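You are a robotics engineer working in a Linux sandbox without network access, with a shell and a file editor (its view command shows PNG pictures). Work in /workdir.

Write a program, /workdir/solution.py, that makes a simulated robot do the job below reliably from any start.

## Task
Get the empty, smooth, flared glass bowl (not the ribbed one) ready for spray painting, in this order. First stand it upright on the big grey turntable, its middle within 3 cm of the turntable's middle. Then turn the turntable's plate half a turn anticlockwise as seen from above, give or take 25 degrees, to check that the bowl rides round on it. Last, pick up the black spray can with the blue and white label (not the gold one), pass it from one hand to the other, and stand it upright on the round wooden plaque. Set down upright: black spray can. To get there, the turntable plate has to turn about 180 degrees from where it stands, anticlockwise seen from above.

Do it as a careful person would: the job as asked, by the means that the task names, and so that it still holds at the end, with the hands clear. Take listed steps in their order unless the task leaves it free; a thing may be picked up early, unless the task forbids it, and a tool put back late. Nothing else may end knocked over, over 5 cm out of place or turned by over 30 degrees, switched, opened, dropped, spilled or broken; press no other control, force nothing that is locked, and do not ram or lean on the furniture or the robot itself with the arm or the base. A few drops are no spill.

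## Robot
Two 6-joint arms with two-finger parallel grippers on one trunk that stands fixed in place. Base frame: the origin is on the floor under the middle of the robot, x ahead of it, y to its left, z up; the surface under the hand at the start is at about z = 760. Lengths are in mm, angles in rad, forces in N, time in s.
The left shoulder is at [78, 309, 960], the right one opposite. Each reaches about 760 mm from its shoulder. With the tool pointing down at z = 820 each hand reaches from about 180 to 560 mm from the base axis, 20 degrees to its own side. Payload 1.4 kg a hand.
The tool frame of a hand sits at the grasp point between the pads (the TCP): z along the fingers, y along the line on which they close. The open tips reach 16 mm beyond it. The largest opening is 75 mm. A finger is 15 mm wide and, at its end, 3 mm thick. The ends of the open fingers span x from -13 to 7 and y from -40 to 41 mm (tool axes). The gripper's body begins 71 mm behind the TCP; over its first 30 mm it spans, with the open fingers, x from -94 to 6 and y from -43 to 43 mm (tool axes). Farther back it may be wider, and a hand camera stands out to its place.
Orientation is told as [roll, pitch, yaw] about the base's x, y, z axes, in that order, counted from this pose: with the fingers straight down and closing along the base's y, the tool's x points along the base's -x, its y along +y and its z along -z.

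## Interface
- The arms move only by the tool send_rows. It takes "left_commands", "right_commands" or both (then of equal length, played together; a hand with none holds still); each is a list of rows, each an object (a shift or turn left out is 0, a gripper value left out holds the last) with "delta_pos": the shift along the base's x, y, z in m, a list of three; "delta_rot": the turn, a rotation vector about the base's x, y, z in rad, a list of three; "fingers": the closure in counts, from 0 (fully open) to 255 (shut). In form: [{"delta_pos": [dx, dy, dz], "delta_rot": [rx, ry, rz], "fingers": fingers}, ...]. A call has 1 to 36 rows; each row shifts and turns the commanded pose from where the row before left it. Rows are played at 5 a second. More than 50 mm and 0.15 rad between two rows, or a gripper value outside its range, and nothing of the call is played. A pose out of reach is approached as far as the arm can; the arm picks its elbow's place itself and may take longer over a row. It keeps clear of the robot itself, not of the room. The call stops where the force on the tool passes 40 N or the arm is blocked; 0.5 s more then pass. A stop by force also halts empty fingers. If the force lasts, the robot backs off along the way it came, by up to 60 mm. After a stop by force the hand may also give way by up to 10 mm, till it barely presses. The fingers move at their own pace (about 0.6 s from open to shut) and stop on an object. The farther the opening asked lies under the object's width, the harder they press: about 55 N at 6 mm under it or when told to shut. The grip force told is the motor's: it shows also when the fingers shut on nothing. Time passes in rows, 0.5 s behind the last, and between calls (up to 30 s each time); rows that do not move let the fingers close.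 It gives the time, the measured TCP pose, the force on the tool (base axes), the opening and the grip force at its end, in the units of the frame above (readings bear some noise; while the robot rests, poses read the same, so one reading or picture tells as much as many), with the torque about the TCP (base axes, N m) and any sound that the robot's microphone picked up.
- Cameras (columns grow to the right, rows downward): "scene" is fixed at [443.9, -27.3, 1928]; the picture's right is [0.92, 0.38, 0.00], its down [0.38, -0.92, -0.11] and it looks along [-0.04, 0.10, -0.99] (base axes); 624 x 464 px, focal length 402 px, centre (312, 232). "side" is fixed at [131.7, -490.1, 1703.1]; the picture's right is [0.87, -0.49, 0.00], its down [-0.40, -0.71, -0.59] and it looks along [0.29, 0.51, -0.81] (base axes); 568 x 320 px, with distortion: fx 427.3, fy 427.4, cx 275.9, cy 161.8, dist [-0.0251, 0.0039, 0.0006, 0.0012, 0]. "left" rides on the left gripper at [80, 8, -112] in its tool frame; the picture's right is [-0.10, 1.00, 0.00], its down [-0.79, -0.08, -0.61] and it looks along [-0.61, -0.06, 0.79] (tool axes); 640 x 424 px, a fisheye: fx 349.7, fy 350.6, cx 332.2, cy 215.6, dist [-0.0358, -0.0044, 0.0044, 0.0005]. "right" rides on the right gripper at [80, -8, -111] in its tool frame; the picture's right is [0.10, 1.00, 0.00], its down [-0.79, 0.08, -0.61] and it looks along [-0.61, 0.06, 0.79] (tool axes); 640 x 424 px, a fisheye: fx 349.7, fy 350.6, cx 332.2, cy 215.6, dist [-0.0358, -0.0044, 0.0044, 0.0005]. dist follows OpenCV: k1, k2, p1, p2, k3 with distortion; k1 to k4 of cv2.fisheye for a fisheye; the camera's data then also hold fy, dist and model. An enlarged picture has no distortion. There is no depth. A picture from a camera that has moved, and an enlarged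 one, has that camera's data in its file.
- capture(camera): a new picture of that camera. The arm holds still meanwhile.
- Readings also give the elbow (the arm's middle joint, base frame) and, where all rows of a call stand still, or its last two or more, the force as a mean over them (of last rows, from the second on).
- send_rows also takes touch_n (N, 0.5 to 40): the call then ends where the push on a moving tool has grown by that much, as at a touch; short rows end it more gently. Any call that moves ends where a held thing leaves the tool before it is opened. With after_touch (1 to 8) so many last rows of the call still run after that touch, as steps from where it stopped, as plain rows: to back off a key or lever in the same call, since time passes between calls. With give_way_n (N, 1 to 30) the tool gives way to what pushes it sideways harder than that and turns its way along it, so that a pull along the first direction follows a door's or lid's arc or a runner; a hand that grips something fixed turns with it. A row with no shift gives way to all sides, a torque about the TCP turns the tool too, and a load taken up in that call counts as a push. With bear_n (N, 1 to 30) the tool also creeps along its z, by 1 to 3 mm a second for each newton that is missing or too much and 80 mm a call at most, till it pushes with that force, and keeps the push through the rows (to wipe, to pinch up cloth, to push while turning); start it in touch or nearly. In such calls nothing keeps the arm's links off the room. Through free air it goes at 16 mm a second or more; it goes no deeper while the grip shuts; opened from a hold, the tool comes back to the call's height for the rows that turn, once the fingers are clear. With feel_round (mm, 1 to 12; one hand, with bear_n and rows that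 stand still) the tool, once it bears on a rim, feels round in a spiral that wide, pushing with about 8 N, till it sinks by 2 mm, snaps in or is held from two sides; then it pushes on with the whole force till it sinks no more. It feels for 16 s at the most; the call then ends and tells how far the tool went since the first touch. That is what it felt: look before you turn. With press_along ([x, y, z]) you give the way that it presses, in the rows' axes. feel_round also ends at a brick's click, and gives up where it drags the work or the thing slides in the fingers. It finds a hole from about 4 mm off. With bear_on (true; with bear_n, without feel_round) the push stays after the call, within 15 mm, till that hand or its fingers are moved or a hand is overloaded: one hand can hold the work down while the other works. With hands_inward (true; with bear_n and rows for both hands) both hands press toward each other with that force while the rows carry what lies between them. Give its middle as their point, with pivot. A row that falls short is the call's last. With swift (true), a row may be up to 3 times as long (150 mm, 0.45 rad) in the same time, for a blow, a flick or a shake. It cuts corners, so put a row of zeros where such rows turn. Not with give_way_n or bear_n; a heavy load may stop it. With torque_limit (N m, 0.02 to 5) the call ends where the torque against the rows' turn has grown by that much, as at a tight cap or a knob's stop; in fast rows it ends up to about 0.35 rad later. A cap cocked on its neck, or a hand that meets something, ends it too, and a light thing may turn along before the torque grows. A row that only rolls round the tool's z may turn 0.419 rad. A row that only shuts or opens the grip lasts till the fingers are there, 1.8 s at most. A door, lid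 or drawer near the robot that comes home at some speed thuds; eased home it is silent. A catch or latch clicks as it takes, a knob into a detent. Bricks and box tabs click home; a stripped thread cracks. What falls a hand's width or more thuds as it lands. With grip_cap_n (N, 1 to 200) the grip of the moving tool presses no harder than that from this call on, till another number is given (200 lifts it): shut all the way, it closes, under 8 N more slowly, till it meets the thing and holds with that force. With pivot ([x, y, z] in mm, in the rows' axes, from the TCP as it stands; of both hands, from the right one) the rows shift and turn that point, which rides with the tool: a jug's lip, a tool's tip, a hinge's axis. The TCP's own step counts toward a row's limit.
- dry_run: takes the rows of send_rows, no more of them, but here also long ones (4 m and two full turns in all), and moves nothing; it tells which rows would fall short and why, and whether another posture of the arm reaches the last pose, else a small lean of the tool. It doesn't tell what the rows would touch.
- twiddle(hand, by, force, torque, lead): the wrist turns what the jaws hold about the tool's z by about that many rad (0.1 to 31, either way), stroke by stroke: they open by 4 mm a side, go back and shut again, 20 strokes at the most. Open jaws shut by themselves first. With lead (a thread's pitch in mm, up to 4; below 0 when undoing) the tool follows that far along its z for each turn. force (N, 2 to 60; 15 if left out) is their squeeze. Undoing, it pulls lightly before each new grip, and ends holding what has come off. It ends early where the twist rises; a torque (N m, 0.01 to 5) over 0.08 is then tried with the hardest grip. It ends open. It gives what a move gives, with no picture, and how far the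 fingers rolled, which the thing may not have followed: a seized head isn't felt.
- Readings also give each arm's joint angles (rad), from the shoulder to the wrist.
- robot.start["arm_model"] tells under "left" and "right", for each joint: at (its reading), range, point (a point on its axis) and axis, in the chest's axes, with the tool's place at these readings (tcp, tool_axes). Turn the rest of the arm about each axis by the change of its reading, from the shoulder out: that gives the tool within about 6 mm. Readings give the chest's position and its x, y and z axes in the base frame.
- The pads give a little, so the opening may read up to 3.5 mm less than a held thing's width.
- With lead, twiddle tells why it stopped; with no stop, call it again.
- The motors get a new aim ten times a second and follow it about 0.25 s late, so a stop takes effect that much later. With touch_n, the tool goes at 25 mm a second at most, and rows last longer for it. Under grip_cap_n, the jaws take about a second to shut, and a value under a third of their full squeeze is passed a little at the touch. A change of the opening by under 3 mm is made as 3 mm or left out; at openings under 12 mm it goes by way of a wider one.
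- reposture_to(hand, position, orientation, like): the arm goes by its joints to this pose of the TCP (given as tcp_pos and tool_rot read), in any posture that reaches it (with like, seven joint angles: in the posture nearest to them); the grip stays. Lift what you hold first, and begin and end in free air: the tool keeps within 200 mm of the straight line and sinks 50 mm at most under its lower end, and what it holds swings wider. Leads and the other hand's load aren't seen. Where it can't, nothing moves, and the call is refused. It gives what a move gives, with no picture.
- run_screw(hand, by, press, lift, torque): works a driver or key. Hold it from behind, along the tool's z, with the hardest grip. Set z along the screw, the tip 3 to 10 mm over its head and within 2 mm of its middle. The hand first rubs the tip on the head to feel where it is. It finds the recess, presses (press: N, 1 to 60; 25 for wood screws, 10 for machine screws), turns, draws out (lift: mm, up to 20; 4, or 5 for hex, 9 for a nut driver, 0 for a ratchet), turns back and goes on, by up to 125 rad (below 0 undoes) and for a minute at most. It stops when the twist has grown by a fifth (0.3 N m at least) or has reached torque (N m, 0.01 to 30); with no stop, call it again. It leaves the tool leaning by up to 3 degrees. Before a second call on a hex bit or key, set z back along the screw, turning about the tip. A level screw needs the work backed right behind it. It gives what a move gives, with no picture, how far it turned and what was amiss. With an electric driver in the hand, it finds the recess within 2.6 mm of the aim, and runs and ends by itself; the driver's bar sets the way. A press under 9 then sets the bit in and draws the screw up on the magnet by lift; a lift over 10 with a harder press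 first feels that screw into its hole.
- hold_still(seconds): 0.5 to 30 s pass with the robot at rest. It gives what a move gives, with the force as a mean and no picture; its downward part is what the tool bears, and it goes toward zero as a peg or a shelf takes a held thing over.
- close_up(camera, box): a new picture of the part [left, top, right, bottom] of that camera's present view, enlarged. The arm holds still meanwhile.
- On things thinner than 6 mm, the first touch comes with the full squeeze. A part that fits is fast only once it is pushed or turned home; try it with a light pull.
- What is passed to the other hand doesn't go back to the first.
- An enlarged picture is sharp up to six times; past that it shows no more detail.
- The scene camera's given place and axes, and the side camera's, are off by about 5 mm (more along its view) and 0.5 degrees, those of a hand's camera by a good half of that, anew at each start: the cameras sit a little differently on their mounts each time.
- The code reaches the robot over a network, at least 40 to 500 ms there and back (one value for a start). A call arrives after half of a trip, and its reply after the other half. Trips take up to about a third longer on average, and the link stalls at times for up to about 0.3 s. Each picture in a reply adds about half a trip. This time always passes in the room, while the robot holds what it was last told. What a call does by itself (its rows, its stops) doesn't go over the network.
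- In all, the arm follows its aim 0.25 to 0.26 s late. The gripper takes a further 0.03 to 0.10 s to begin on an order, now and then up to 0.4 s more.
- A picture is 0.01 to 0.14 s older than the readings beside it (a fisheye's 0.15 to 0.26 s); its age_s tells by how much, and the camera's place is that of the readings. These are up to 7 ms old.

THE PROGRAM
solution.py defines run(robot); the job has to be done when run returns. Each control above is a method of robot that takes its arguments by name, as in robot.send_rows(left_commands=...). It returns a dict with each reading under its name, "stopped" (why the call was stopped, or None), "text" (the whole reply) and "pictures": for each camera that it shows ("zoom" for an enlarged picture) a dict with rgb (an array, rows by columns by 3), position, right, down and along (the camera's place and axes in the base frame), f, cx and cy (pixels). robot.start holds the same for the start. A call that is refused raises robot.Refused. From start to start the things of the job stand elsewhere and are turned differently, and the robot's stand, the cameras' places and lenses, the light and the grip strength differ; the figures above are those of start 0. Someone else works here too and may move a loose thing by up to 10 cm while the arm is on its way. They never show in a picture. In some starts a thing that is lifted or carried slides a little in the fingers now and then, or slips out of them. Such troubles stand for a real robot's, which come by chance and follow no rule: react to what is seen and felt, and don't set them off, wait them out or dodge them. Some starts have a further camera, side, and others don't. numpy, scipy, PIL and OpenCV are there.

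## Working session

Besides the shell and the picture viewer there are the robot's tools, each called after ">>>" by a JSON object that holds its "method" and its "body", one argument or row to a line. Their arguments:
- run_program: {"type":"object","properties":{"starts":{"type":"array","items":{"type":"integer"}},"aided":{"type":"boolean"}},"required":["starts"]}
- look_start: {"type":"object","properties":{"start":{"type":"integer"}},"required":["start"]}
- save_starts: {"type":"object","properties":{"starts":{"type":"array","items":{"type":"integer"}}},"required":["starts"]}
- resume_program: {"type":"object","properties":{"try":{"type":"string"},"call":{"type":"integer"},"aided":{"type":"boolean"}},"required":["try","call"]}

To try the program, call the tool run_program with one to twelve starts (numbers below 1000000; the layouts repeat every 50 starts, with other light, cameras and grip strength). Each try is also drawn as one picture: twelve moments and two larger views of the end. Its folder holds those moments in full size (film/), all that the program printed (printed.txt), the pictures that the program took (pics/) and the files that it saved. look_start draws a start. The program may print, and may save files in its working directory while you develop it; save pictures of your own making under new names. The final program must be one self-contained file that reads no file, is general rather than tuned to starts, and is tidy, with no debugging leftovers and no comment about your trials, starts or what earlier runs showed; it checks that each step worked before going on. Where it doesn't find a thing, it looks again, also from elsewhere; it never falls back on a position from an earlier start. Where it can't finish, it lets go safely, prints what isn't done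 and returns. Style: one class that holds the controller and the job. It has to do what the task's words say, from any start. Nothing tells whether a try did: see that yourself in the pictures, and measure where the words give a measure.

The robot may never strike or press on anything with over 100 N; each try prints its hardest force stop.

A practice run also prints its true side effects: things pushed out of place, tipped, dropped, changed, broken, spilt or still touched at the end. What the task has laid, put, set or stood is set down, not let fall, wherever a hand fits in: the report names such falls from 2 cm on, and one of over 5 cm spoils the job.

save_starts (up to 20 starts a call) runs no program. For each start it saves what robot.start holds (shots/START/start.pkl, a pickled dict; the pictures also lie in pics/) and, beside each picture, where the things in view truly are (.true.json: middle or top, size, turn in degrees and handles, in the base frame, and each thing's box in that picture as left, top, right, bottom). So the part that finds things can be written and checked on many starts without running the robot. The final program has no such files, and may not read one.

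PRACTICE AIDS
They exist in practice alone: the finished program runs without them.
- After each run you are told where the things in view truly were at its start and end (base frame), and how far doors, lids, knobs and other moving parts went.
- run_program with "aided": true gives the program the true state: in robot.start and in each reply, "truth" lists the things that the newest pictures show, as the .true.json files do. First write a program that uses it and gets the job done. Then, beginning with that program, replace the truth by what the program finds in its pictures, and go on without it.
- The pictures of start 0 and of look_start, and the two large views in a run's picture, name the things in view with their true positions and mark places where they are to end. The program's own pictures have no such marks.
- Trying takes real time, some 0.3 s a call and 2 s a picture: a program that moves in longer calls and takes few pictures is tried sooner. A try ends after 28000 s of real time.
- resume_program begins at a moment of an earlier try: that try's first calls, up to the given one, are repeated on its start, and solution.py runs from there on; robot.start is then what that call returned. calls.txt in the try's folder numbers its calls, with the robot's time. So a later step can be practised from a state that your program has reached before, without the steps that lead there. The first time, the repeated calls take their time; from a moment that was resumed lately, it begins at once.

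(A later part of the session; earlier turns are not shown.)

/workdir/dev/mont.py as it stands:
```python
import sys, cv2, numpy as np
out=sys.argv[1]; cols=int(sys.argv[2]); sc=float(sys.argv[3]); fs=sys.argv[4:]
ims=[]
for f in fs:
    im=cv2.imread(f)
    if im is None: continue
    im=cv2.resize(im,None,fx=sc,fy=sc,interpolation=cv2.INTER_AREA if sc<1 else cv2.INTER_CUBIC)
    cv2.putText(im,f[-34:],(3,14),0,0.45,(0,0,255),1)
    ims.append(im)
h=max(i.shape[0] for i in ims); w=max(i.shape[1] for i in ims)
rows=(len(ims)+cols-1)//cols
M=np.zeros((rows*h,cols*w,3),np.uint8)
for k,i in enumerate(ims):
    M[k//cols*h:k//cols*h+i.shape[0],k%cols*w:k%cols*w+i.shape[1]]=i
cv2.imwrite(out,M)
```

View /workdir/tmp/m0.png

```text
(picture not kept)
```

View /workdir/tmp/m1.png

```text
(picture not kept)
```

View /workdir/tmp/m2.png

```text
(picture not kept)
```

```bash
cd /workdir; cat > solution.py <<'E'
import numpy as np
def run(robot):
    s=robot.start
    print(s.keys())
    T={t['name']:t for t in s['truth']} if isinstance(s['truth'],list) else s['truth']
    print(T)
    def proj(p,X):
        d=np.array(X)-p['position']
        return p['cx']+p['f']*d@p['right']/(d@p['along']),p['cy']+p['f']*d@p['down']/(d@p['along'])
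    for cam in ('scene','side'):
        p=s['pictures'][cam]
        for n,k,r in (('flared bowl','centre',130),('turntable','top',140),('black spray paint can','centre',140)):
            X=np.array(T[n][k]); u,v=proj(p,X); h=r*p['f']/np.linalg.norm(X-p['position'])
            try:
                o=robot.close_up(camera=cam,box=[int(u-h),int(v-h),int(u+h),int(v+h)])
                z=o['pictures']['zoom']
                print(cam,n,[int(u-h),int(v-h),int(u+h),int(v+h)],{a:(b.shape if a=='rgb' else b) for a,b in z.items()}, o['pictures'].keys(), o.get('time_s'))
            except robot.Refused as e: print('refused',e)
    o=robot.send_rows(left_commands=[{'delta_pos':[0,0,0.02]}]*5)
    print(o['text']); print(o.keys(), o['pictures'].keys())
    o=robot.send_rows(left_commands=[{'delta_pos':[0,0,0.0]}]*3)
    print(o['left_tcp_pos'],o['left_tool_rot'])
    o=robot.send_rows(left_commands=[{'delta_pos':[0.02,0,0.0]}]*5)
    print(o['left_tcp_pos'],o['left_tool_rot'])
    for i in range(4):
        o=robot.send_rows(left_commands=[{'delta_pos':[0.002,0,0.0]}])
        print(o['left_tcp_pos'],o['left_tool_rot'],o['left_force'])
    o=robot.dry_run(left_commands=[{'delta_pos':[0.5,0,0.0]}])
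    print(o)
E
```

```text
(no output)
```

>>> {"method": "run_program", "body": {
  "starts": [1],
  "aided": true
}}

```text
start 1: the program ran to its end; ended at 9 s after 14 calls; force stops 0; side effects: none; picture: runs/003_start1/film.png
truly, at the start (base frame, mm): flared bowl middle [670.0, 80.0, 807.0], turned -98.0 degrees; turntable top [678.0, -192.0, 786.0], turned -90.0 degrees; turntable plate middle [678.0, -192.0, 782.0], turned to 0.0 degrees (shut 0.0, open 360.0); black spray paint can middle [367.0, 219.0, 873.0], turned 98.0 degrees; round wooden plaque middle [482.0, -140.0, 766.0], turned -123.0 degrees; black can trigger middle [371.0, 189.0, 960.0], turned to -0.0 degrees (shut 0.0, open 17.0)
truly, at the end (base frame, mm): flared bowl middle [670.0, 80.0, 807.0], turned -98.0 degrees; turntable top [678.0, -192.0, 786.0], turned -90.0 degrees; turntable plate middle [678.0, -192.0, 782.0], turned to 0.0 degrees (shut 0.0, open 360.0); black spray paint can middle [367.0, 219.0, 873.0], turned 98.0 degrees; round wooden plaque middle [482.0, -140.0, 766.0], turned -123.0 degrees; black can trigger middle [371.0, 189.0, 960.0], turned to -0.0 degrees (shut 0.0, open 17.0)
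truly, parts that move: turntable plate turns from 0 (shut) to 360 (open) degrees: 0 at the start, 0 to 0 on the way, 0 at the end; black can trigger turns from 0 (shut) to 17 (open) degrees: -0 at the start, -0 to -0 on the way, -0 at the end
-0.3, 0.7]
right_moment: [-0.04, 0.01, 0.01]
right_grip_width: 75.0
right_gripper_force: 0.0
right_joint angles: [0.473, 0.169, 0.0, 1.438, 1.527, 1.564, 0.473]
right_elbow: [116.9, -271.1, 1220.0]
left joints allow a turn about the tool's z of: [1.571, -2.793]
chest position: [-0.2, 0.0, 960.0]
chest axes: [[1.0, 0.0, 0.0], [0.0, 1.0, 0.0], [0.0, 0.0, 1.0]]
dict_keys(['stopped', 'text', 'time_s', 'left_tcp_pos', 'left_tool_rot', 'left_force', 'left_moment', 'left_grip_width', 'left_gripper_force', 'left_joint angles', 'left_elbow', 'left hand out of reach, approached as far as the arm can', 'right_tcp_pos', 'right_tool_rot', 'right_force', 'right_moment', 'right_grip_width', 'right_gripper_force', 'right_joint angles', 'right_elbow', "left joints allow a turn about the tool's z of", 'chest position', 'chest axes', 'truth', 'pictures']) dict_keys([])
[273.5, 444.6, 1034.0] [0.01, -0.007, 0.007]
[292.0, 445.2, 1033.0] [0.011, -0.007, 0.005]
[294.3, 444.8, 1033.3] [0.012, -0.009, 0.003] [-3.9, -0.2, -2.9]
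[296.4, 444.6, 1032.7] [0.011, -0.009, 0.003] [-4.8, -2.8, -3.5]
[298.4, 445.0, 1033.1] [0.012, -0.012, 0.004] [1.4, 1.2, 0.9]
[299.9, 445.0, 1032.8] [0.012, -0.011, 0.004] [-6.0, -1.6, -4.8]
{'stopped': None, 'text': 'left hand would fall short: row 1 (row 1: joint 4 at its end (1 is at the shoulder); short by 488.0 mm and 0.0 rad; no clear posture reaches the last pose from here)', 'left hand would fall short': 'row 1 (row 1: joint 4 at its end (1 is at the shoulder); short by 488.0 mm and 0.0 rad; no clear posture reaches the last pose from here)', 'truth': [{'name': 'flared bowl', 'centre': [670.0, 80.0, 807.0], 'size': [180.0, 180.0, 94.0], 'yaw': -98.0, 'tilt': 0, 'foot_top_z': [760.0, 854.0]}, {'name': 'turntable', 'top': [678.0, -192.0, 786.0], 'size': [220.0, 220.0], 'yaw': -90.0}, {'name': 'turntable plate', 'centre': [678.0, -192.0, 782.0], 'moves': 'turns', 'axis': [0.0, 0.0, 1.0], 'pivot': [678.0, -192.0, 777.0], 'now': 0.0, 'shut_open': [0.0, 360.0]}, {'name': 'black spray paint can', 'centre': [367.0, 219.0, 873.0], 'size': [66.0, 66.0, 228.0], 'yaw': 98.0, 'tilt': 0, 'foot_top_z': [760.0, 987.0]}, {'name': 'round wooden plaque', 'centre': [482.0, -140.0, 766.0], 'size': [120.0, 120.0, 12.0], 'yaw': -123.0, 'tilt': 0, 'foot_top_z': [760.0, 772.0]}, {'name': 'black can trigger', 'centre': [371.0, 189.0, 960.0], 'moves': 'turns', 'axis': [0.99, 0.15, 0.0], 'pivot': [370.0, 198.0, 970.0], 'now': -0.0, 'shut_open': [0.0, 17.0]}], 'pictures': {}}
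```

```bash
cd /workdir; ls -R runs/003_start1 | head -60; cat runs/003_start1/calls.txt; cut -c1-700 runs/003_start1/printed.txt | head -30; python3 dev/mont.py tmp/m0.png 3 0.9 runs/003_start1/pics/*zoom*.png
```

```text
runs/003_start1:
calls.txt
film
film.png
pics
printed.txt
solution.py

runs/003_start1/film:
00_0s.png
01_0s.png
02_0s.png
03_6s.png
04_6s.png
05_6s.png
06_6s.png
07_6s.png
08_6s.png
09_9s.png
10_9s.png
11_9s.png

runs/003_start1/pics:
000_left.json
000_left.png
000_right.json
000_right.png
000_scene.json
000_scene.png
000_side.json
000_side.png
001_zoom.json
001_zoom.png
002_zoom.json
002_zoom.png
003_zoom.json
003_zoom.png
004_zoom.json
004_zoom.png
005_zoom.json
005_zoom.png
006_zoom.json
006_zoom.png
1 0.1 s close_up
2 0.5 s close_up
3 0.8 s close_up
4 1.1 s close_up
5 1.4 s close_up
6 1.7 s close_up
7 3.1 s send_rows
8 4.4 s send_rows
9 5.5 s send_rows
10 6.5 s send_rows
11 7.4 s send_rows
12 8.3 s send_rows
13 9.2 s send_rows
14 9.4 s dry_run
dict_keys(['stopped', 'text', 'time_s', 'left_tcp_pos', 'left_tool_rot', 'left_force', 'left_moment', 'left_grip_width', 'left_gripper_force', 'left_joint angles', 'left_elbow', 'right_tcp_pos', 'right_tool_rot', 'right_force', 'right_moment', 'right_grip_width', 'right_gripper_force', 'right_joint angles', 'right_elbow', 'chest position', 'chest axes', 'truth', 'pictures', 'arm_model'])
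{'flared bowl': {'name': 'flared bowl', 'centre': [670.0, 80.0, 807.0], 'size': [180.0, 180.0, 94.0], 'yaw': -98.0, 'tilt': 0, 'foot_top_z': [760.0, 854.0]}, 'turntable': {'name': 'turntable', 'top': [678.0, -192.0, 786.0], 'size': [220.0, 220.0], 'yaw': -90.0}, 'turntable plate': {'name': 'turntable plate', 'centre': [678.0, -192.0, 782.0], 'moves': 'turns', 'axis': [0.0, 0.0, 1.0], 'pivot': [678.0, -192.0, 777.0], 'now': 0.0, 'shut_open': [0.0, 360.0]}, 'black spray paint can': {'name': 'black spray paint can', 'centre': [367.0, 219.0, 873.0], 'size': [66.0, 66.0, 228.0], 'yaw': 98.0, 'tilt': 0, 'foot_top_z': [760.0, 987.0]}, 'round wooden plaque': {'name': 'round wooden plaque', 'centre':
scene flared bowl [83, 240, 228, 385] {'position': array([ 434.6,  308.9, 1899.3]), 'right': array([-0.987 ,  0.1609,  0.    ]), 'down': array([ 0.1539,  0.9437, -0.2929]), 'along': array([-0.0471, -0.289 , -0.9562]), 'f': 2039.7, 'cx': 812.8, 'cy': -25.6, 'age_s': 0.038, 'rgb': (464, 624, 3)} dict_keys(['zoom']) None
scene turntable [69, 102, 212, 245] {'position': array([ 434.6,  308.9, 1899.3]), 'right': array([-0.987 ,  0.1609,  0.    ]), 'down': array([ 0.1539,  0.9437, -0.2929]), 'along': array([-0.0471, -0.289 , -0.9562]), 'f': 2068.3, 'cx': 868.5, 'cy': 421.8, 'age_s': 0.047, 'rgb': (464, 624, 3)} dict_keys(['zoom']) None
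scene black spray paint can [258, 275, 431, 447] {'position': array([ 434.6,  308.9, 1899.3]), 'right': array([-0.987 ,  0.1609,  0.    ]), 'down': array([ 0.1539,  0.9437, -0.2929]), 'along': array([-0.0471, -0.289 , -0.9562]), 'f': 1719.5, 'cx': 224.3, 'cy': -116.0, 'age_s': 0.023, 'rgb': (464, 624, 3)} dict_keys(['zoom']) None
side flared bowl [132, 198, 245, 311] {'position': array([ 858. ,  834. , 1413.3]), 'right': array([-0.8807,  0.4737,  0.    ]), 'down': array([ 0.2118,  0.3937, -0.8945]), 'along': array([-0.4237, -0.7878, -0.4471]), 'f': 1198.2, 'cx': 530.5, 'cy': -101.6, 'age_s': 0.037, 'rgb': (319, 568, 3)} dict_keys(['zoom']) None
side turntable [106, 156, 204, 254] {'position': array([ 858. ,  834. , 1413.3]), 'right': array([-0.8807,  0.4737,  0.    ]), 'down': array([ 0.2118,  0.3937, -0.8945]), 'along': array([-0.4237, -0.7878, -0.4471]), 'f': 1384.1, 'cx': 677.4, 'cy': 19.0, 'age_s': 0.046, 'rgb': (319, 568, 3)} dict_keys(['zoom']) None
side black spray paint can [277, 161, 403, 287] {'position': array([ 858. ,  834. , 1413.3]), 'right': array([-0.8807,  0.4737,  0.    ]), 'down': array([ 0.2118,  0.3937, -0.8945]), 'along': array([-0.4237, -0.7878, -0.4471]), 'f': 1078.8, 'cx': 121.7, 'cy': 2.1, 'age_s': 0.055, 'rgb': (319, 568, 3)} dict_keys(['zoom']) None
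time_s: 3.1
left_tcp_pos: [273.4, 444.5, 1034.0]
left_tool_rot: [0.01, -0.007, 0.007]
left_force: [-2.7, -2.5, -1.4]
left_moment: [0.04, -0.04, -0.02]
left_grip_width: 75.0
left_gripper_force: 0.0
left_joint angles: [-0.51, 0.098, 0.0, 1.504, 1.527, 1.578, -0.503]
left_elbow: [100.0, 321.9, 1222.8]
left hand out of reach, approached as far as the arm can: row 3 (row 3: joint 4 at its end (1 is at the shoulder); short by 20.0 mm and 0.0 rad)
right_tcp_pos: [294.3, -156.4, 1031.0]
right_tool_rot: [0.009, -0.003, 0.002]
right_force: [0.1, -0.3, 0.7]
right_moment: [-0.04, 0.01, 0.01]
right_grip_width: 75.0
right_gripper_force: 0.0
right_joint angles: [0.473, 0.169, 0.0, 1.438, 1.527, 1.564, 0.473]
right_elbow: [116.9, -271.1, 1220.0]
left joints allow a turn about the tool's z of: [1.571, -2.793]
chest position: [-0.2, 0.0, 960.0]
chest axes: [[1.0, 0.0, 0.0], [0.0, 1.0, 0.0], [0.0, 0.0, 1.0]]
dict_keys(['stopped', 'text', 'time_s', 'left_tcp_pos', 'left_tool_rot', 'left_force', 'left_moment', 'left_grip_width', 'left_gripper_force', 'left_joint angles', 'left_elbow', 'left hand out of reach, approached as far as the arm can', 'right_tcp_pos', 'right_tool_rot', 'right_force', 'right_moment', 'right_grip_width', 'right_gripper_force', 'right_joint angles', 'right_elbow', "left joints allow a turn about the tool's z of", 'chest position', 'chest axes', 'truth', 'pictures']) dict_keys([])
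```

View /workdir/tmp/m0.png

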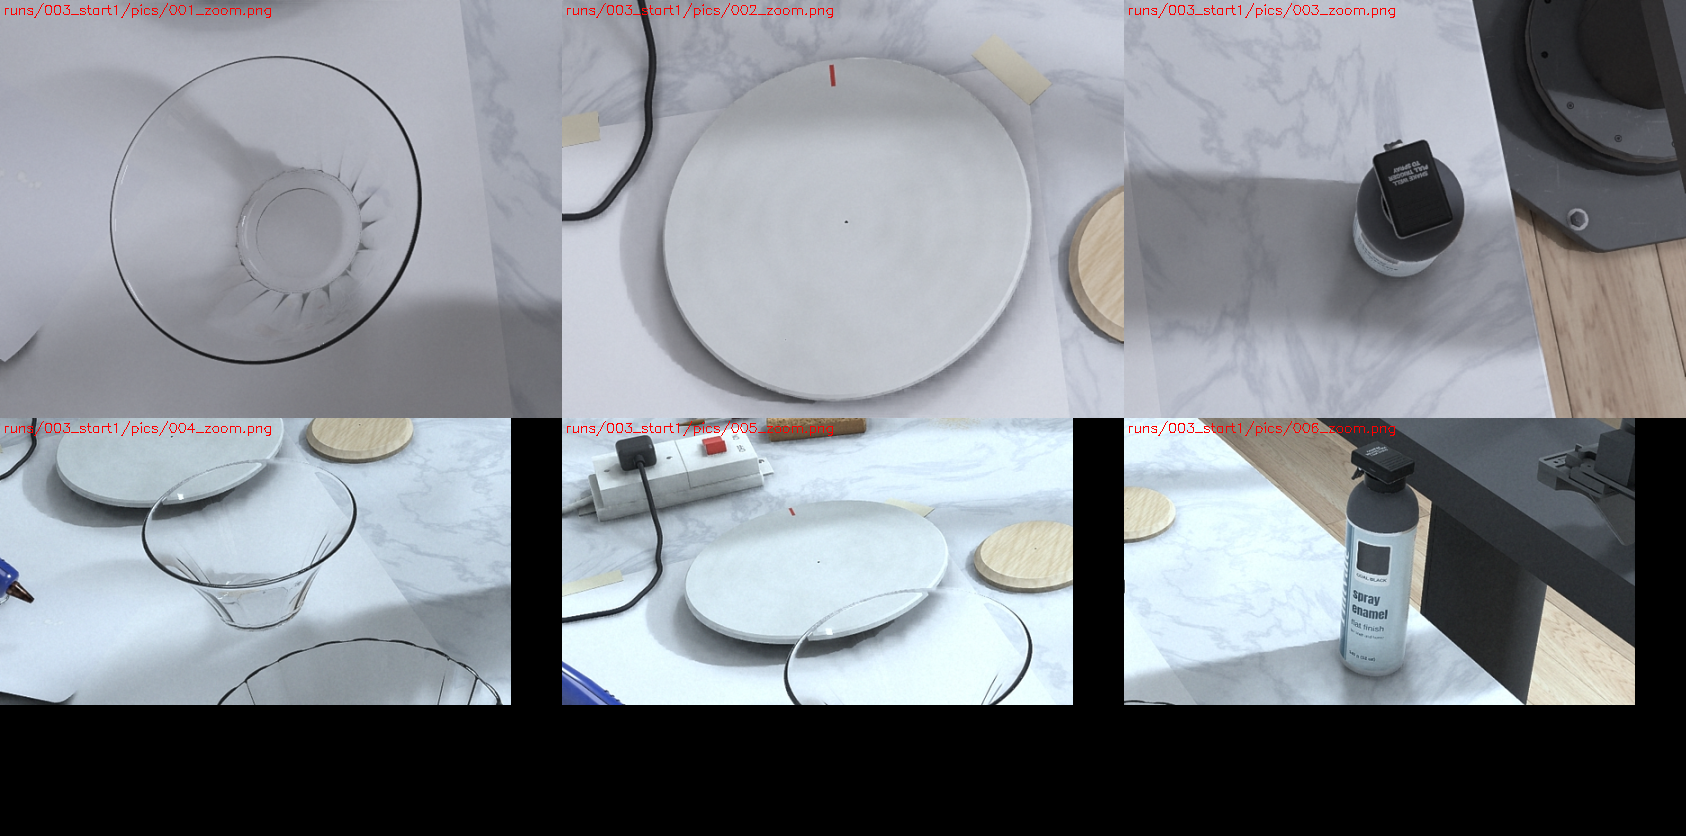

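```bash
cd /workdir; cat > dev/lib.py <<'E'
import numpy as np, cv2, json, pickle, glob
from scipy.spatial.transform import Rotation as Rot
DOWN=np.diag([-1.,1.,-1.])
SIDE={'left':1.,'right':-1.}
def tool_R(rpy): return Rot.from_euler('xyz',rpy).as_matrix()@DOWN
def rpy_of(R): return Rot.from_matrix(R@DOWN).as_euler('xyz')
def rv(v): return Rot.from_rotvec(v).as_matrix()
def unit(v): v=np.asarray(v,float); return v/np.linalg.norm(v,axis=-1,keepdims=True)
L1,L2A,L2B,L3,L4,OFF=264.,245.,60.,73.8,166.4,44.1
L2=np.hypot(L2A,L2B); A2=np.arctan2(L2B,L2A)
LO=np.array([-2.583,-1.536,0.035,-1.536,-1.536,-2.059]); HI=np.array([2.583,2.059,3.054,1.536,1.536,2.059])
def canon(hand,q):
    s=SIDE[hand]
    return np.array([-s*q[0],q[1],q[3],q[4],s*(q[5]-np.pi/2),-s*q[6]])
def uncanon(hand,c):
    s=SIDE[hand]
    return [-s*c[0],c[1],0.,c[2],c[3],s*c[4]+np.pi/2,-s*c[5]]
def fk(hand,c):
    c=np.asarray(c,float); y,a,b,w,t,r=np.moveaxis(c,-1,0)
    e=np.stack([np.cos(y),np.sin(y),0*y],-1); n=np.stack([-np.sin(y),np.cos(y),0*y],-1); up=np.array([0,0,1.])
    D=lambda an: np.sin(an)[...,None]*e+np.cos(an)[...,None]*up
    sh=np.array([60,300*SIDE[hand],960.])+20*e
    el=sh+L1*D(a); wr=el+L2*D(a+b-A2); d=D(a+b+w); C=wr+L3*d
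    z=np.cos(t)[...,None]*d+np.sin(t)[...,None]*n
    x0=D(a+b+w+np.pi/2); y0=np.cross(z,x0)
    x=np.cos(r)[...,None]*x0+np.sin(r)[...,None]*y0
    R=np.stack([x,np.cross(z,x),z],-1)
    return C+L4*z+OFF*x,R,(sh,el,wr,C,x0,n)
def ik(hand,p,R):
    p=np.asarray(p,float); x=R[...,0]; z=R[...,2]
    C=p-L4*z-OFF*x-np.array([60,300*SIDE[hand],960.])
    y=np.arctan2(C[...,1],C[...,0]); cy,sy=np.cos(y),np.sin(y)
    t=np.arcsin(np.clip(-sy*z[...,0]+cy*z[...,1],-1,1))
    pit=np.arctan2(cy*z[...,0]+sy*z[...,1],z[...,2])%(2*np.pi)
    u=np.hypot(C[...,0],C[...,1])-20-L3*np.sin(pit); v=C[...,2]-L3*np.cos(pit)
    d=np.hypot(u,v); k=(d*d-L1*L1-L2*L2)/(2*L1*L2); g=np.arccos(np.clip(k,-1,1))
    a=np.arctan2(u,v)-np.arctan2(L2*np.sin(g),L1+L2*np.cos(g)); b=g+A2
    x0=np.stack([np.cos(pit)*cy,np.cos(pit)*sy,-np.sin(pit)],-1); y0=np.cross(z,x0)
    r=np.arctan2((x*y0).sum(-1),(x*x0).sum(-1))
    c=np.stack([y,a,b,pit-a-b,t,r],-1)
    m=np.minimum(c-LO,HI-c).min(-1)
    return c,np.minimum(m,(L1+L2-d)/100)
def project(p,X):
    d=np.asarray(X,float)-p['position']; x,y,z=d@p['right'],d@p['down'],d@p['along']
    fy=p.get('fy',p['f'])
    if p.get('model')=='fisheye':
        r=np.hypot(x,y)+1e-9; th=np.arctan2(r,z); k=p['dist']; t2=th*th
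        s=th*(1+t2*(k[0]+t2*(k[1]+t2*(k[2]+t2*k[3]))))/r; x,y=x*s,y*s
    else:
        x,y=x/z,y/z
        if 'dist' in p:
            k1,k2,p1,p2,k3=p['dist']; r2=x*x+y*y; s=1+r2*(k1+r2*(k2+r2*k3))
            x,y=x*s+2*p1*x*y+p2*(r2+2*x*x),y*s+p1*(r2+2*y*y)+2*p2*x*y
    return np.stack([p['cx']+p['f']*x,p['cy']+fy*y],-1)
def rays(p,uv):
    uv=np.asarray(uv,float); K=np.array([[p['f'],0,p['cx']],[0,p.get('fy',p['f']),p['cy']],[0,0,1]])
    a=uv.reshape(-1,1,2)
    if p.get('model')=='fisheye': n=cv2.fisheye.undistortPoints(a,K,np.array(p['dist'],float))
    else: n=cv2.undistortPoints(a,K,np.array(p.get('dist',[0,0,0,0,0]),float))
    n=n.reshape(uv.shape)
    return unit(n[...,:1]*p['right']+n[...,1:]*p['down']+p['along'])
def on_plane(p,uv,z):
    d=rays(p,uv); return p['position']+d*((z-p['position'][2])/d[...,2])[...,None]
def load_pic(f):
    p=json.load(open(f[:-4]+'.json'))
    for k in ('position','right','down','along'): p[k]=np.array(p[k])
    p['rgb']=cv2.imread(f)[:,:,::-1].copy(); return p
def start(s): return pickle.load(open(f'/workdir/shots/{s}/start.pkl','rb'))
def truth(s):
    T={}
    for f in glob.glob(f'/workdir/shots/{s}/pics/*.true.json'):
        for t in json.load(open(f))['things']: T[t['name']]=t
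    return T
E
cat > dev/t1.py <<'E'
from lib import *
np.set_printoptions(precision=3,suppress=True,linewidth=200)
for s in range(0,40,4):
    d=start(s)
    for h in SIDE:
        c=canon(h,d['arm_model'][h]['at']); p,R,_=fk(h,c)
        R0=tool_R(d[h+'_tool_rot']); pic=d['pictures'][h]
        print(s,h,c,p-d[h+'_tcp_pos'],Rot.from_matrix(R@R0.T).as_rotvec(),np.abs(ik(h,p,R)[0]-c).max().round(6),R0.T@(pic['position']-d[h+'_tcp_pos']),R0.T@pic['along'],pic['f'],pic['rgb'].shape, d['chest position'])
E
cd dev; python3 t1.py
```

```text
0 left [0.483 0.091 1.667 1.381 0.009 0.482] [-0.123  0.184  0.307] [-0.    -0.001  0.001] 0.0 [  79.024    7.406 -111.78 ] [-0.609 -0.059  0.791] 349.7 (424, 640, 3) [-0.1, -0.0, 959.9]
0 right [0.483 0.168 1.577 1.393 0.006 0.482] [-0.016  0.069  0.059] [ 0.    -0.     0.001] 0.0 [  80.1     -8.327 -110.461] [-0.608  0.061  0.791] 349.7 (424, 640, 3) [-0.1, -0.0, 959.9]
4 left [-0.005  0.075  1.601  1.475  0.007  0.005] [0.045 0.023 0.281] [ 0.     0.    -0.001] 0.0 [  79.059    6.559 -111.85 ] [-0.608 -0.058  0.792] 349.7 (424, 640, 3) [0.1, 0.0, 959.9]
4 right [-0.076  0.072  1.602  1.464  0.007 -0.084] [-0.222 -0.113  0.035] [-0.001 -0.    -0.001] 0.0 [  80.444   -8.102 -110.082] [-0.609  0.061  0.791] 349.7 (424, 640, 3) [0.1, 0.0, 959.9]
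8 left [0.493 0.092 1.67  1.373 0.01  0.488] [-0.233 -0.074  0.066] [-0. -0.  0.] 0.0 [  78.772    7.235 -111.721] [-0.61 -0.06  0.79] 349.7 (424, 640, 3) [-0.0, 0.1, 960.0]
8 right [0.435 0.09  1.665 1.382 0.006 0.437] [-0.114  0.193  0.202] [0. 0. 0.] 0.0 [  79.961   -8.288 -110.421] [-0.609  0.059  0.791] 349.7 (424, 640, 3) [-0.0, 0.1, 960.0]
12 left [-0.004  0.07   1.696  1.389 -0.004  0.003] [0.043 0.072 0.101] [-0.001  0.001  0.   ] 0.0 [  81.012    8.607 -111.862] [-0.608 -0.06   0.792] 349.7 (424, 640, 3) [0.0, 0.1, 959.8]
12 right [-0.138 -0.094  1.851  1.384  0.007 -0.146] [-0.046  0.013  0.149] [ 0.     0.    -0.001] 0.0 [  80.055   -7.304 -110.614] [-0.609  0.059  0.791] 349.7 (424, 640, 3) [0.0, 0.1, 959.8]
16 left [0.457 0.095 1.671 1.372 0.012 0.455] [-0.141  0.106  0.201] [ 0.    -0.     0.001] 0.0 [  78.916    8.819 -111.645] [-0.609 -0.059  0.791] 349.7 (424, 640, 3) [-0.0, 0.1, 960.0]
16 right [0.224 0.153 1.594 1.394 0.005 0.226] [ 0.05  -0.086  0.223] [0.    0.    0.001] 0.0 [  79.483   -8.207 -110.342] [-0.608  0.06   0.791] 349.7 (424, 640, 3) [-0.0, 0.1, 960.0]
20 left [0.489 0.091 1.676 1.37  0.012 0.487] [-0.182 -0.019  0.233] [ 0.001 -0.     0.   ] 0.0 [  81.61     8.204 -111.747] [-0.609 -0.059  0.791] 349.7 (424, 640, 3) [-0.1, 0.2, 960.1]
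20 right [0.479 0.162 1.585 1.394 0.007 0.475] [-0.012  0.037  0.177] [-0. -0.  0.] 0.0 [  80.053   -7.31  -110.194] [-0.608  0.059  0.791] 349.7 (424, 640, 3) [-0.1, 0.2, 960.1]
24 left [-0.479  0.162  1.583  1.394 -0.008 -0.477] [-0.    -0.054 -0.033] [-0.001  0.001  0.   ] 0.0 [  79.427    6.761 -111.571] [-0.608 -0.059  0.792] 349.7 (424, 640, 3) [0.2, -0.1, 960.0]
24 right [0.718 0.187 1.552 1.395 0.006 0.716] [-0.165 -0.081  0.156] [ 0.    -0.001  0.001] 0.0 [  80.309   -8.326 -110.479] [-0.609  0.061  0.791] 349.7 (424, 640, 3) [0.2, -0.1, 960.0]
28 left [0.47  0.103 1.553 1.481 0.01  0.47 ] [-0.257  0.194  0.122] [ 0.001 -0.001 -0.   ] 0.0 [  78.924    8.219 -111.866] [-0.609 -0.059  0.791] 349.7 (424, 640, 3) [0.1, -0.1, 959.9]
28 right [0.495 0.19  1.55  1.395 0.008 0.493] [0.117 0.145 0.239] [-0.001  0.    -0.   ] 0.0 [  79.598   -7.929 -110.153] [-0.609  0.059  0.791] 349.7 (424, 640, 3) [0.1, -0.1, 959.9]
32 left [0.445 0.111 1.645 1.391 0.011 0.444] [-0.169 -0.017  0.048] [-0.001  0.001 -0.001] 0.0 [  78.783    7.961 -111.706] [-0.609 -0.062  0.791] 349.7 (424, 640, 3) [-0.1, 0.1, 960.0]
32 right [0.444 0.105 1.649 1.384 0.006 0.443] [-0.139 -0.017 -0.023] [ 0.    -0.001  0.001] 0.0 [  80.      -8.428 -110.362] [-0.611  0.06   0.79 ] 349.7 (424, 640, 3) [-0.1, 0.1, 960.0]
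36 left [-0.503  0.204  1.532  1.402 -0.009 -0.5  ] [-0.071 -0.067 -0.082] [ 0.    -0.001 -0.001] 0.0 [  80.538    6.425 -111.509] [-0.61  -0.061  0.79 ] 349.7 (424, 640, 3) [0.1, 0.1, 960.1]
36 right [0.495 0.192 1.549 1.401 0.007 0.493] [-0.201 -0.072  0.242] [0.001 0.001 0.   ] 0.0 [  80.349   -8.088 -110.401] [-0.609  0.06   0.791] 349.7 (424, 640, 3) [0.1, 0.1, 960.1]
```

```bash
cd /workdir; cat > dev/probe_base.py <<'E'

class P:
    def __init__(s,robot):
        s.r=robot; s.o=robot.start; s.cmd={h:s.pose(h) for h in SIDE}; s.log=[]
        s.T={t['name']:t for t in robot.start.get('truth',[])}
    def pose(s,h): return np.array(s.o[h+'_tcp_pos']),tool_R(s.o[h+'_tool_rot'])
    def send(s,h,poses,fingers=None,**kw):
        rows=[]; p0,R0=s.cmd[h]
        for p,R in poses:
            row={'delta_pos':list((p-p0)/1000),'delta_rot':list(Rot.from_matrix(R@R0.T).as_rotvec())}
            if fingers is not None: row['fingers']=fingers
            rows.append(row); p0,R0=p,R
        for i in range(0,len(rows),36):
            s.o=s.r.send_rows(**{h+'_commands':rows[i:i+36]},**kw)
            if s.o['stopped']: break
        s.cmd[h]=(p0,R0)
        p,R=s.pose(h)
        print(h,'err',(p-p0).round(1),np.degrees(Rot.from_matrix(R@R0.T).as_rotvec()).round(1),'at',p,'F',s.o[h+'_force'],s.o[h+'_moment'],'w',s.o[h+'_grip_width'],s.o[h+'_gripper_force'],s.o['stopped'],[(k,v) for k,v in s.o.items() if 'reach' in k or 'sound' in k or 'clear' in k or 'slid' in k])
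        if s.o['stopped']: s.cmd[h]=s.pose(h); print(s.o['text'])
    def joint(s,h,p,R,step=35.,**kw):
        c0,_=ik(h,*s.cmd[h]); c1,m=ik(h,p,R)
        if m<0: print('unreachable',h,p,c1.round(2),m); return False
        n=1
        while True:
            ps,Rs,_=fk(h,c0+np.linspace(0,1,n+1)[:,None]*(c1-c0))
            if np.linalg.norm(np.diff(ps,axis=0),axis=1).max()<step and max(Rot.from_matrix(Rs[i+1]@Rs[i].T).magnitude() for i in range(n))<0.12: break
            n+=1
        s.send(h,list(zip(ps[1:],Rs[1:])),**kw); return True
    def line(s,h,p,R=None,step=15.,**kw):
        p0,R0=s.cmd[h]; R=R0 if R is None else R
        w=Rot.from_matrix(R@R0.T).as_rotvec(); n=int(max(np.linalg.norm(p-p0)/step,np.linalg.norm(w)/0.08))+1
        s.send(h,[(p0+(p-p0)*k/n,rv(w*k/n)@R0) for k in range(1,n+1)],**kw)
    def cap(s,cam,tag=''):
        o=s.r.capture(camera=cam); p=o['pictures'][cam]; s.log.append((tag,p,{k:v for k,v in s.o.items() if k not in('pictures','text')},o.get('truth'))); return p
    def zoom(s,cam,X,rad,tag=''):
        p=s.r.start['pictures'][cam]; X=np.array(X,float); u,v=project(p,X); h=rad*p['f']/np.linalg.norm(X-p['position'])
        H,W=p['rgb'].shape[:2]
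        try: o=s.r.close_up(camera=cam,box=[int(max(0,u-h)),int(max(0,v-h)),int(min(W,u+h)),int(min(H,v+h))])
        except s.r.Refused as e: print('refused',e); return None
        z=o['pictures']['zoom']; s.log.append((tag,z,{k:v for k,v in s.o.items() if k not in('pictures','text')},o.get('truth'))); return z
    def save(s): pickle.dump(s.log,open('log.pkl','wb'))
def frame(az,tilt,roll):
    return rv([0,0,az])@rv([0,-tilt,0])@DOWN@rv([0,0,roll])
E
cat > dev/p2.py <<'E'
def run(robot):
    s=P(robot); D=np.radians
    for h in SIDE:
        s.zoom('side',s.pose(h)[0]+[20,0,110],190,h)
    # right hand looks at turntable / plaque
    for (p,az,ti,ro) in [([450,-240,980],15,20,0),([520,-220,930],12,40,0),([560,-210,880],10,40,0),([560,-210,880],10,40,80),([560,-210,880],10,40,-80),([520,-60,930],25,45,0),([520,-60,930],25,45,85),([600,-100,1000],20,80,0),([400,-300,1000],0,10,0)]:
        if s.joint('right',np.array(p,float),frame(D(az),D(ti),D(ro))):
            s.cap('right','right'); P_,R=s.pose('right'); s.zoom('side',P_-100*R[:,2],190,'right')
    c=np.array(s.T['black spray paint can']['centre'])
    for (p,az,ti,ro) in [([c[0],c[1],1025],-15,0,0),([c[0],c[1],1045],-15,25,0),([c[0],c[1],1045],-15,25,60),([c[0],c[1],1045],-15,25,-60)]:
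        if s.joint('left',np.array([300,440,1045.]),frame(0,D(25),0)) and s.joint('left',np.array(p,float),frame(D(az),D(ti),D(ro))):
            s.cap('left','left'); P_,R=s.pose('left'); s.zoom('side',P_-60*R[:,2],230,'left')
    s.save()
E
cat dev/lib.py dev/probe_base.py dev/p2.py > solution.py
```

```text
(no output)
```

>>> {"method": "run_program", "body": {
  "starts": [1],
  "aided": true
}}

```text
start 1: the program ran to its end; ended at 49 s after 42 calls; force stops 0; side effects: none; picture: runs/004_start1/film.png
truly, at the start (base frame, mm): flared bowl middle [670.0, 80.0, 807.0], turned -98.0 degrees; turntable top [678.0, -192.0, 786.0], turned -90.0 degrees; turntable plate middle [678.0, -192.0, 782.0], turned to 0.0 degrees (shut 0.0, open 360.0); black spray paint can middle [367.0, 219.0, 873.0], turned 98.0 degrees; round wooden plaque middle [482.0, -140.0, 766.0], turned -123.0 degrees; black can trigger middle [371.0, 189.0, 960.0], turned to -0.0 degrees (shut 0.0, open 17.0)
truly, at the end (base frame, mm): flared bowl middle [670.0, 80.0, 807.0], turned -98.0 degrees; turntable top [678.0, -192.0, 786.0], turned -90.0 degrees; turntable plate middle [678.0, -192.0, 782.0], turned to 0.0 degrees (shut 0.0, open 360.0); black spray paint can middle [367.0, 219.0, 873.0], turned 98.0 degrees; round wooden plaque middle [482.0, -140.0, 766.0], turned -123.0 degrees; black can trigger middle [371.0, 189.0, 960.0], turned to -0.0 degrees (shut 0.0, open 17.0); sanding block middle [595.0, -535.0, 775.0], turned -15.0 degrees; outlet switch middle [722.0, -461.0, 798.0], turned to 14.0 degrees (shut -14.0, open 14.0); ribbed bowl middle [688.0, 352.0, 804.0], turned -90.0 degrees; art brush middle [630.0, -600.0, 764.0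], turned -2.0 degrees
truly, parts that move: turntable plate turns from 0 (shut) to 360 (open) degrees: 0 at the start, 0 to 0 on the way, 0 at the end; black can trigger turns from 0 (shut) to 17 (open) degrees: -0 at the start, -0 to -0 on the way, -0 at the end; outlet switch turns from -14 (shut) to 14 (open) degrees: 14 at the start, 14 to 14 on the way, 14 at the end; loaded glue stick slides from 0 (shut) to 100 (open) mm: 30 at the start, 30 to 30 on the way, 30 at the end; wire stand turns from 0 (shut) to 60 (open) degrees: -0 at the start, -0 to -0 on the way, -0 at the end; glue gun trigger turns from 0 (shut) to 18 (open) degrees: -0 at the start, -0 to -0 on the way, -0 at the end
right err [-4.   1.3  4.1] [-0.1 -0.1 -0. ] at [ 446.  -238.7  984.1] F [-3.0, 0.2, -0.5] [-0.04, 0.06, -0.05] w 75.0 0.1 None []
right err [-0.3 -2.7  6.5] [-0.2 -0.4  0.1] at [ 519.7 -222.7  936.5] F [-2.0, -0.9, 1.3] [-0.02, 0.09, 0.0] w 75.0 0.1 None []
right err [-4.  -2.5  1.7] [-0.2  0.2  0.4] at [ 556.  -212.5  881.7] F [-6.4, -2.0, -0.3] [-0.02, 0.07, 0.04] w 75.0 0.0 None []
right err [-0.8  0.8 -6.7] [-0.4  0.9  0.3] at [ 559.2 -209.2  873.3] F [5.2, 2.1, -0.9] [-0.06, 0.09, 0.0] w 75.0 0.1 None []
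right err [-1.5 -0.7 -6.1] [ 0.1  0.9 -0.4] at [ 558.5 -210.7  873.9] F [-1.8, -1.3, -1.0] [0.1, -0.04, -0.02] w 75.0 0.1 None []
right err [ -0.8  -3.2 -10.8] [-0.6  0.7  0. ] at [519.2 -63.2 919.2] F [1.1, -0.2, -2.3] [0.01, -0.09, -0.01] w 75.0 0.0 None []
right err [-0.4  1.3 -6.6] [-0.6  0.7  0.3] at [519.6 -58.7 923.4] F [2.8, 1.9, -1.5] [-0.03, -0.02, 0.02] w 75.0 0.0 None []
right err [-0.3  2.7 -0.2] [0.2 0.5 0.2] at [599.7 -97.3 999.8] F [3.8, 1.8, 1.1] [0.01, 0.17, 0.02] w 75.0 0.1 None []
right err [ 1.4 -0.6 -4.6] [0.1 0.9 0. ] at [ 401.4 -300.6  995.4] F [0.9, 0.9, -1.3] [0.02, -0.07, 0.02] w 75.0 0.0 None []
left err [ 0.1  0.7 -0.8] [-0.1  0.5  0.4] at [ 300.1  440.7 1044.2] F [-0.2, -2.7, -0.7] [0.03, 0.08, 0.07] w 75.0 0.1 None []
unreachable left [ 367.  219. 1025.] [-0.26  0.37  1.2   1.57  0.    0.  ] -0.03258716388389882
left err [ 0.1  0.5 -0.7] [-0.2  0.5  0.2] at [ 300.1  440.5 1044.3] F [1.9, 0.9, 0.7] [-0.03, 0.02, 0.04] w 75.0 0.2 None []
left err [-3.1  2.1 -1.6] [-0.2  0.5 -0.2] at [ 363.9  221.1 1043.4] F [-1.8, 0.8, -0.8] [-0.04, 0.06, -0.06] w 75.0 0.2 None []
left err [ 2.8  3.8 -0.2] [ 0.6 -0.1  0.4] at [ 302.8  443.8 1044.8] F [1.5, 0.2, -0.3] [0.13, -0.03, 0.08] w 75.0 0.1 None []
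left err [-2.7  0.4  0.3] [-0.3  0.3  0.2] at [ 364.3  219.4 1045.3] F [2.1, 1.2, 0.0] [-0.05, 0.04, -0.03] w 75.0 0.1 None []
left err [-0.6  0.2 -4.4] [ 0.1  0.4 -0.1] at [ 299.4  440.2 1040.6] F [-1.1, -3.4, -3.2] [0.15, -0.04, 0.0] w 75.0 0.0 None []
left err [-2.   1.1  1.2] [-0.1  0.2 -0.3] at [ 365.   220.1 1046.2] F [1.1, 1.5, 1.8] [-0.02, 0.11, -0.08] w 75.0 0.1 None []
```

```bash
cd /workdir; ls runs/004_start1 runs/004_start1/pics | tr '\n' ' '; python3 dev/mont.py tmp/m0.png 3 1 $(ls runs/004_start1/pics/*right.png runs/004_start1/pics/*left.png | grep -v 000_);  python3 dev/mont.py tmp/m1.png 3 1.1 runs/004_start1/pics/*zoom.png
```

```text
runs/004_start1: calls.txt film film.png log.pkl pics printed.txt solution.py  runs/004_start1/pics: 000_left.json 000_left.png 000_right.json 000_right.png 000_scene.json 000_scene.png 000_side.json 000_side.png 001_zoom.json 001_zoom.png 002_zoom.json 002_zoom.png 004_right.json 004_right.png 005_zoom.json 005_zoom.png 007_right.json 007_right.png 008_zoom.json 008_zoom.png 011_right.json 011_right.png 012_zoom.json 012_zoom.png 014_right.json 014_right.png 015_zoom.json 015_zoom.png 018_right.json 018_right.png 019_zoom.json 019_zoom.png 021_right.json 021_right.png 022_zoom.json 022_zoom.png 025_right.json 025_right.png 026_zoom.json 026_zoom.png 028_right.json 028_right.png 029_zoom.json 029_zoom.png 032_right.json 032_right.png 033_zoom.json 033_zoom.png 038_left.json 038_left.png 039_zoom.json 039_zoom.png 043_left.json 043_left.png 044_zoom.json 044_zoom.png 048_left.json 048_left.png 049_zoom.json 049_zoom.png 
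```

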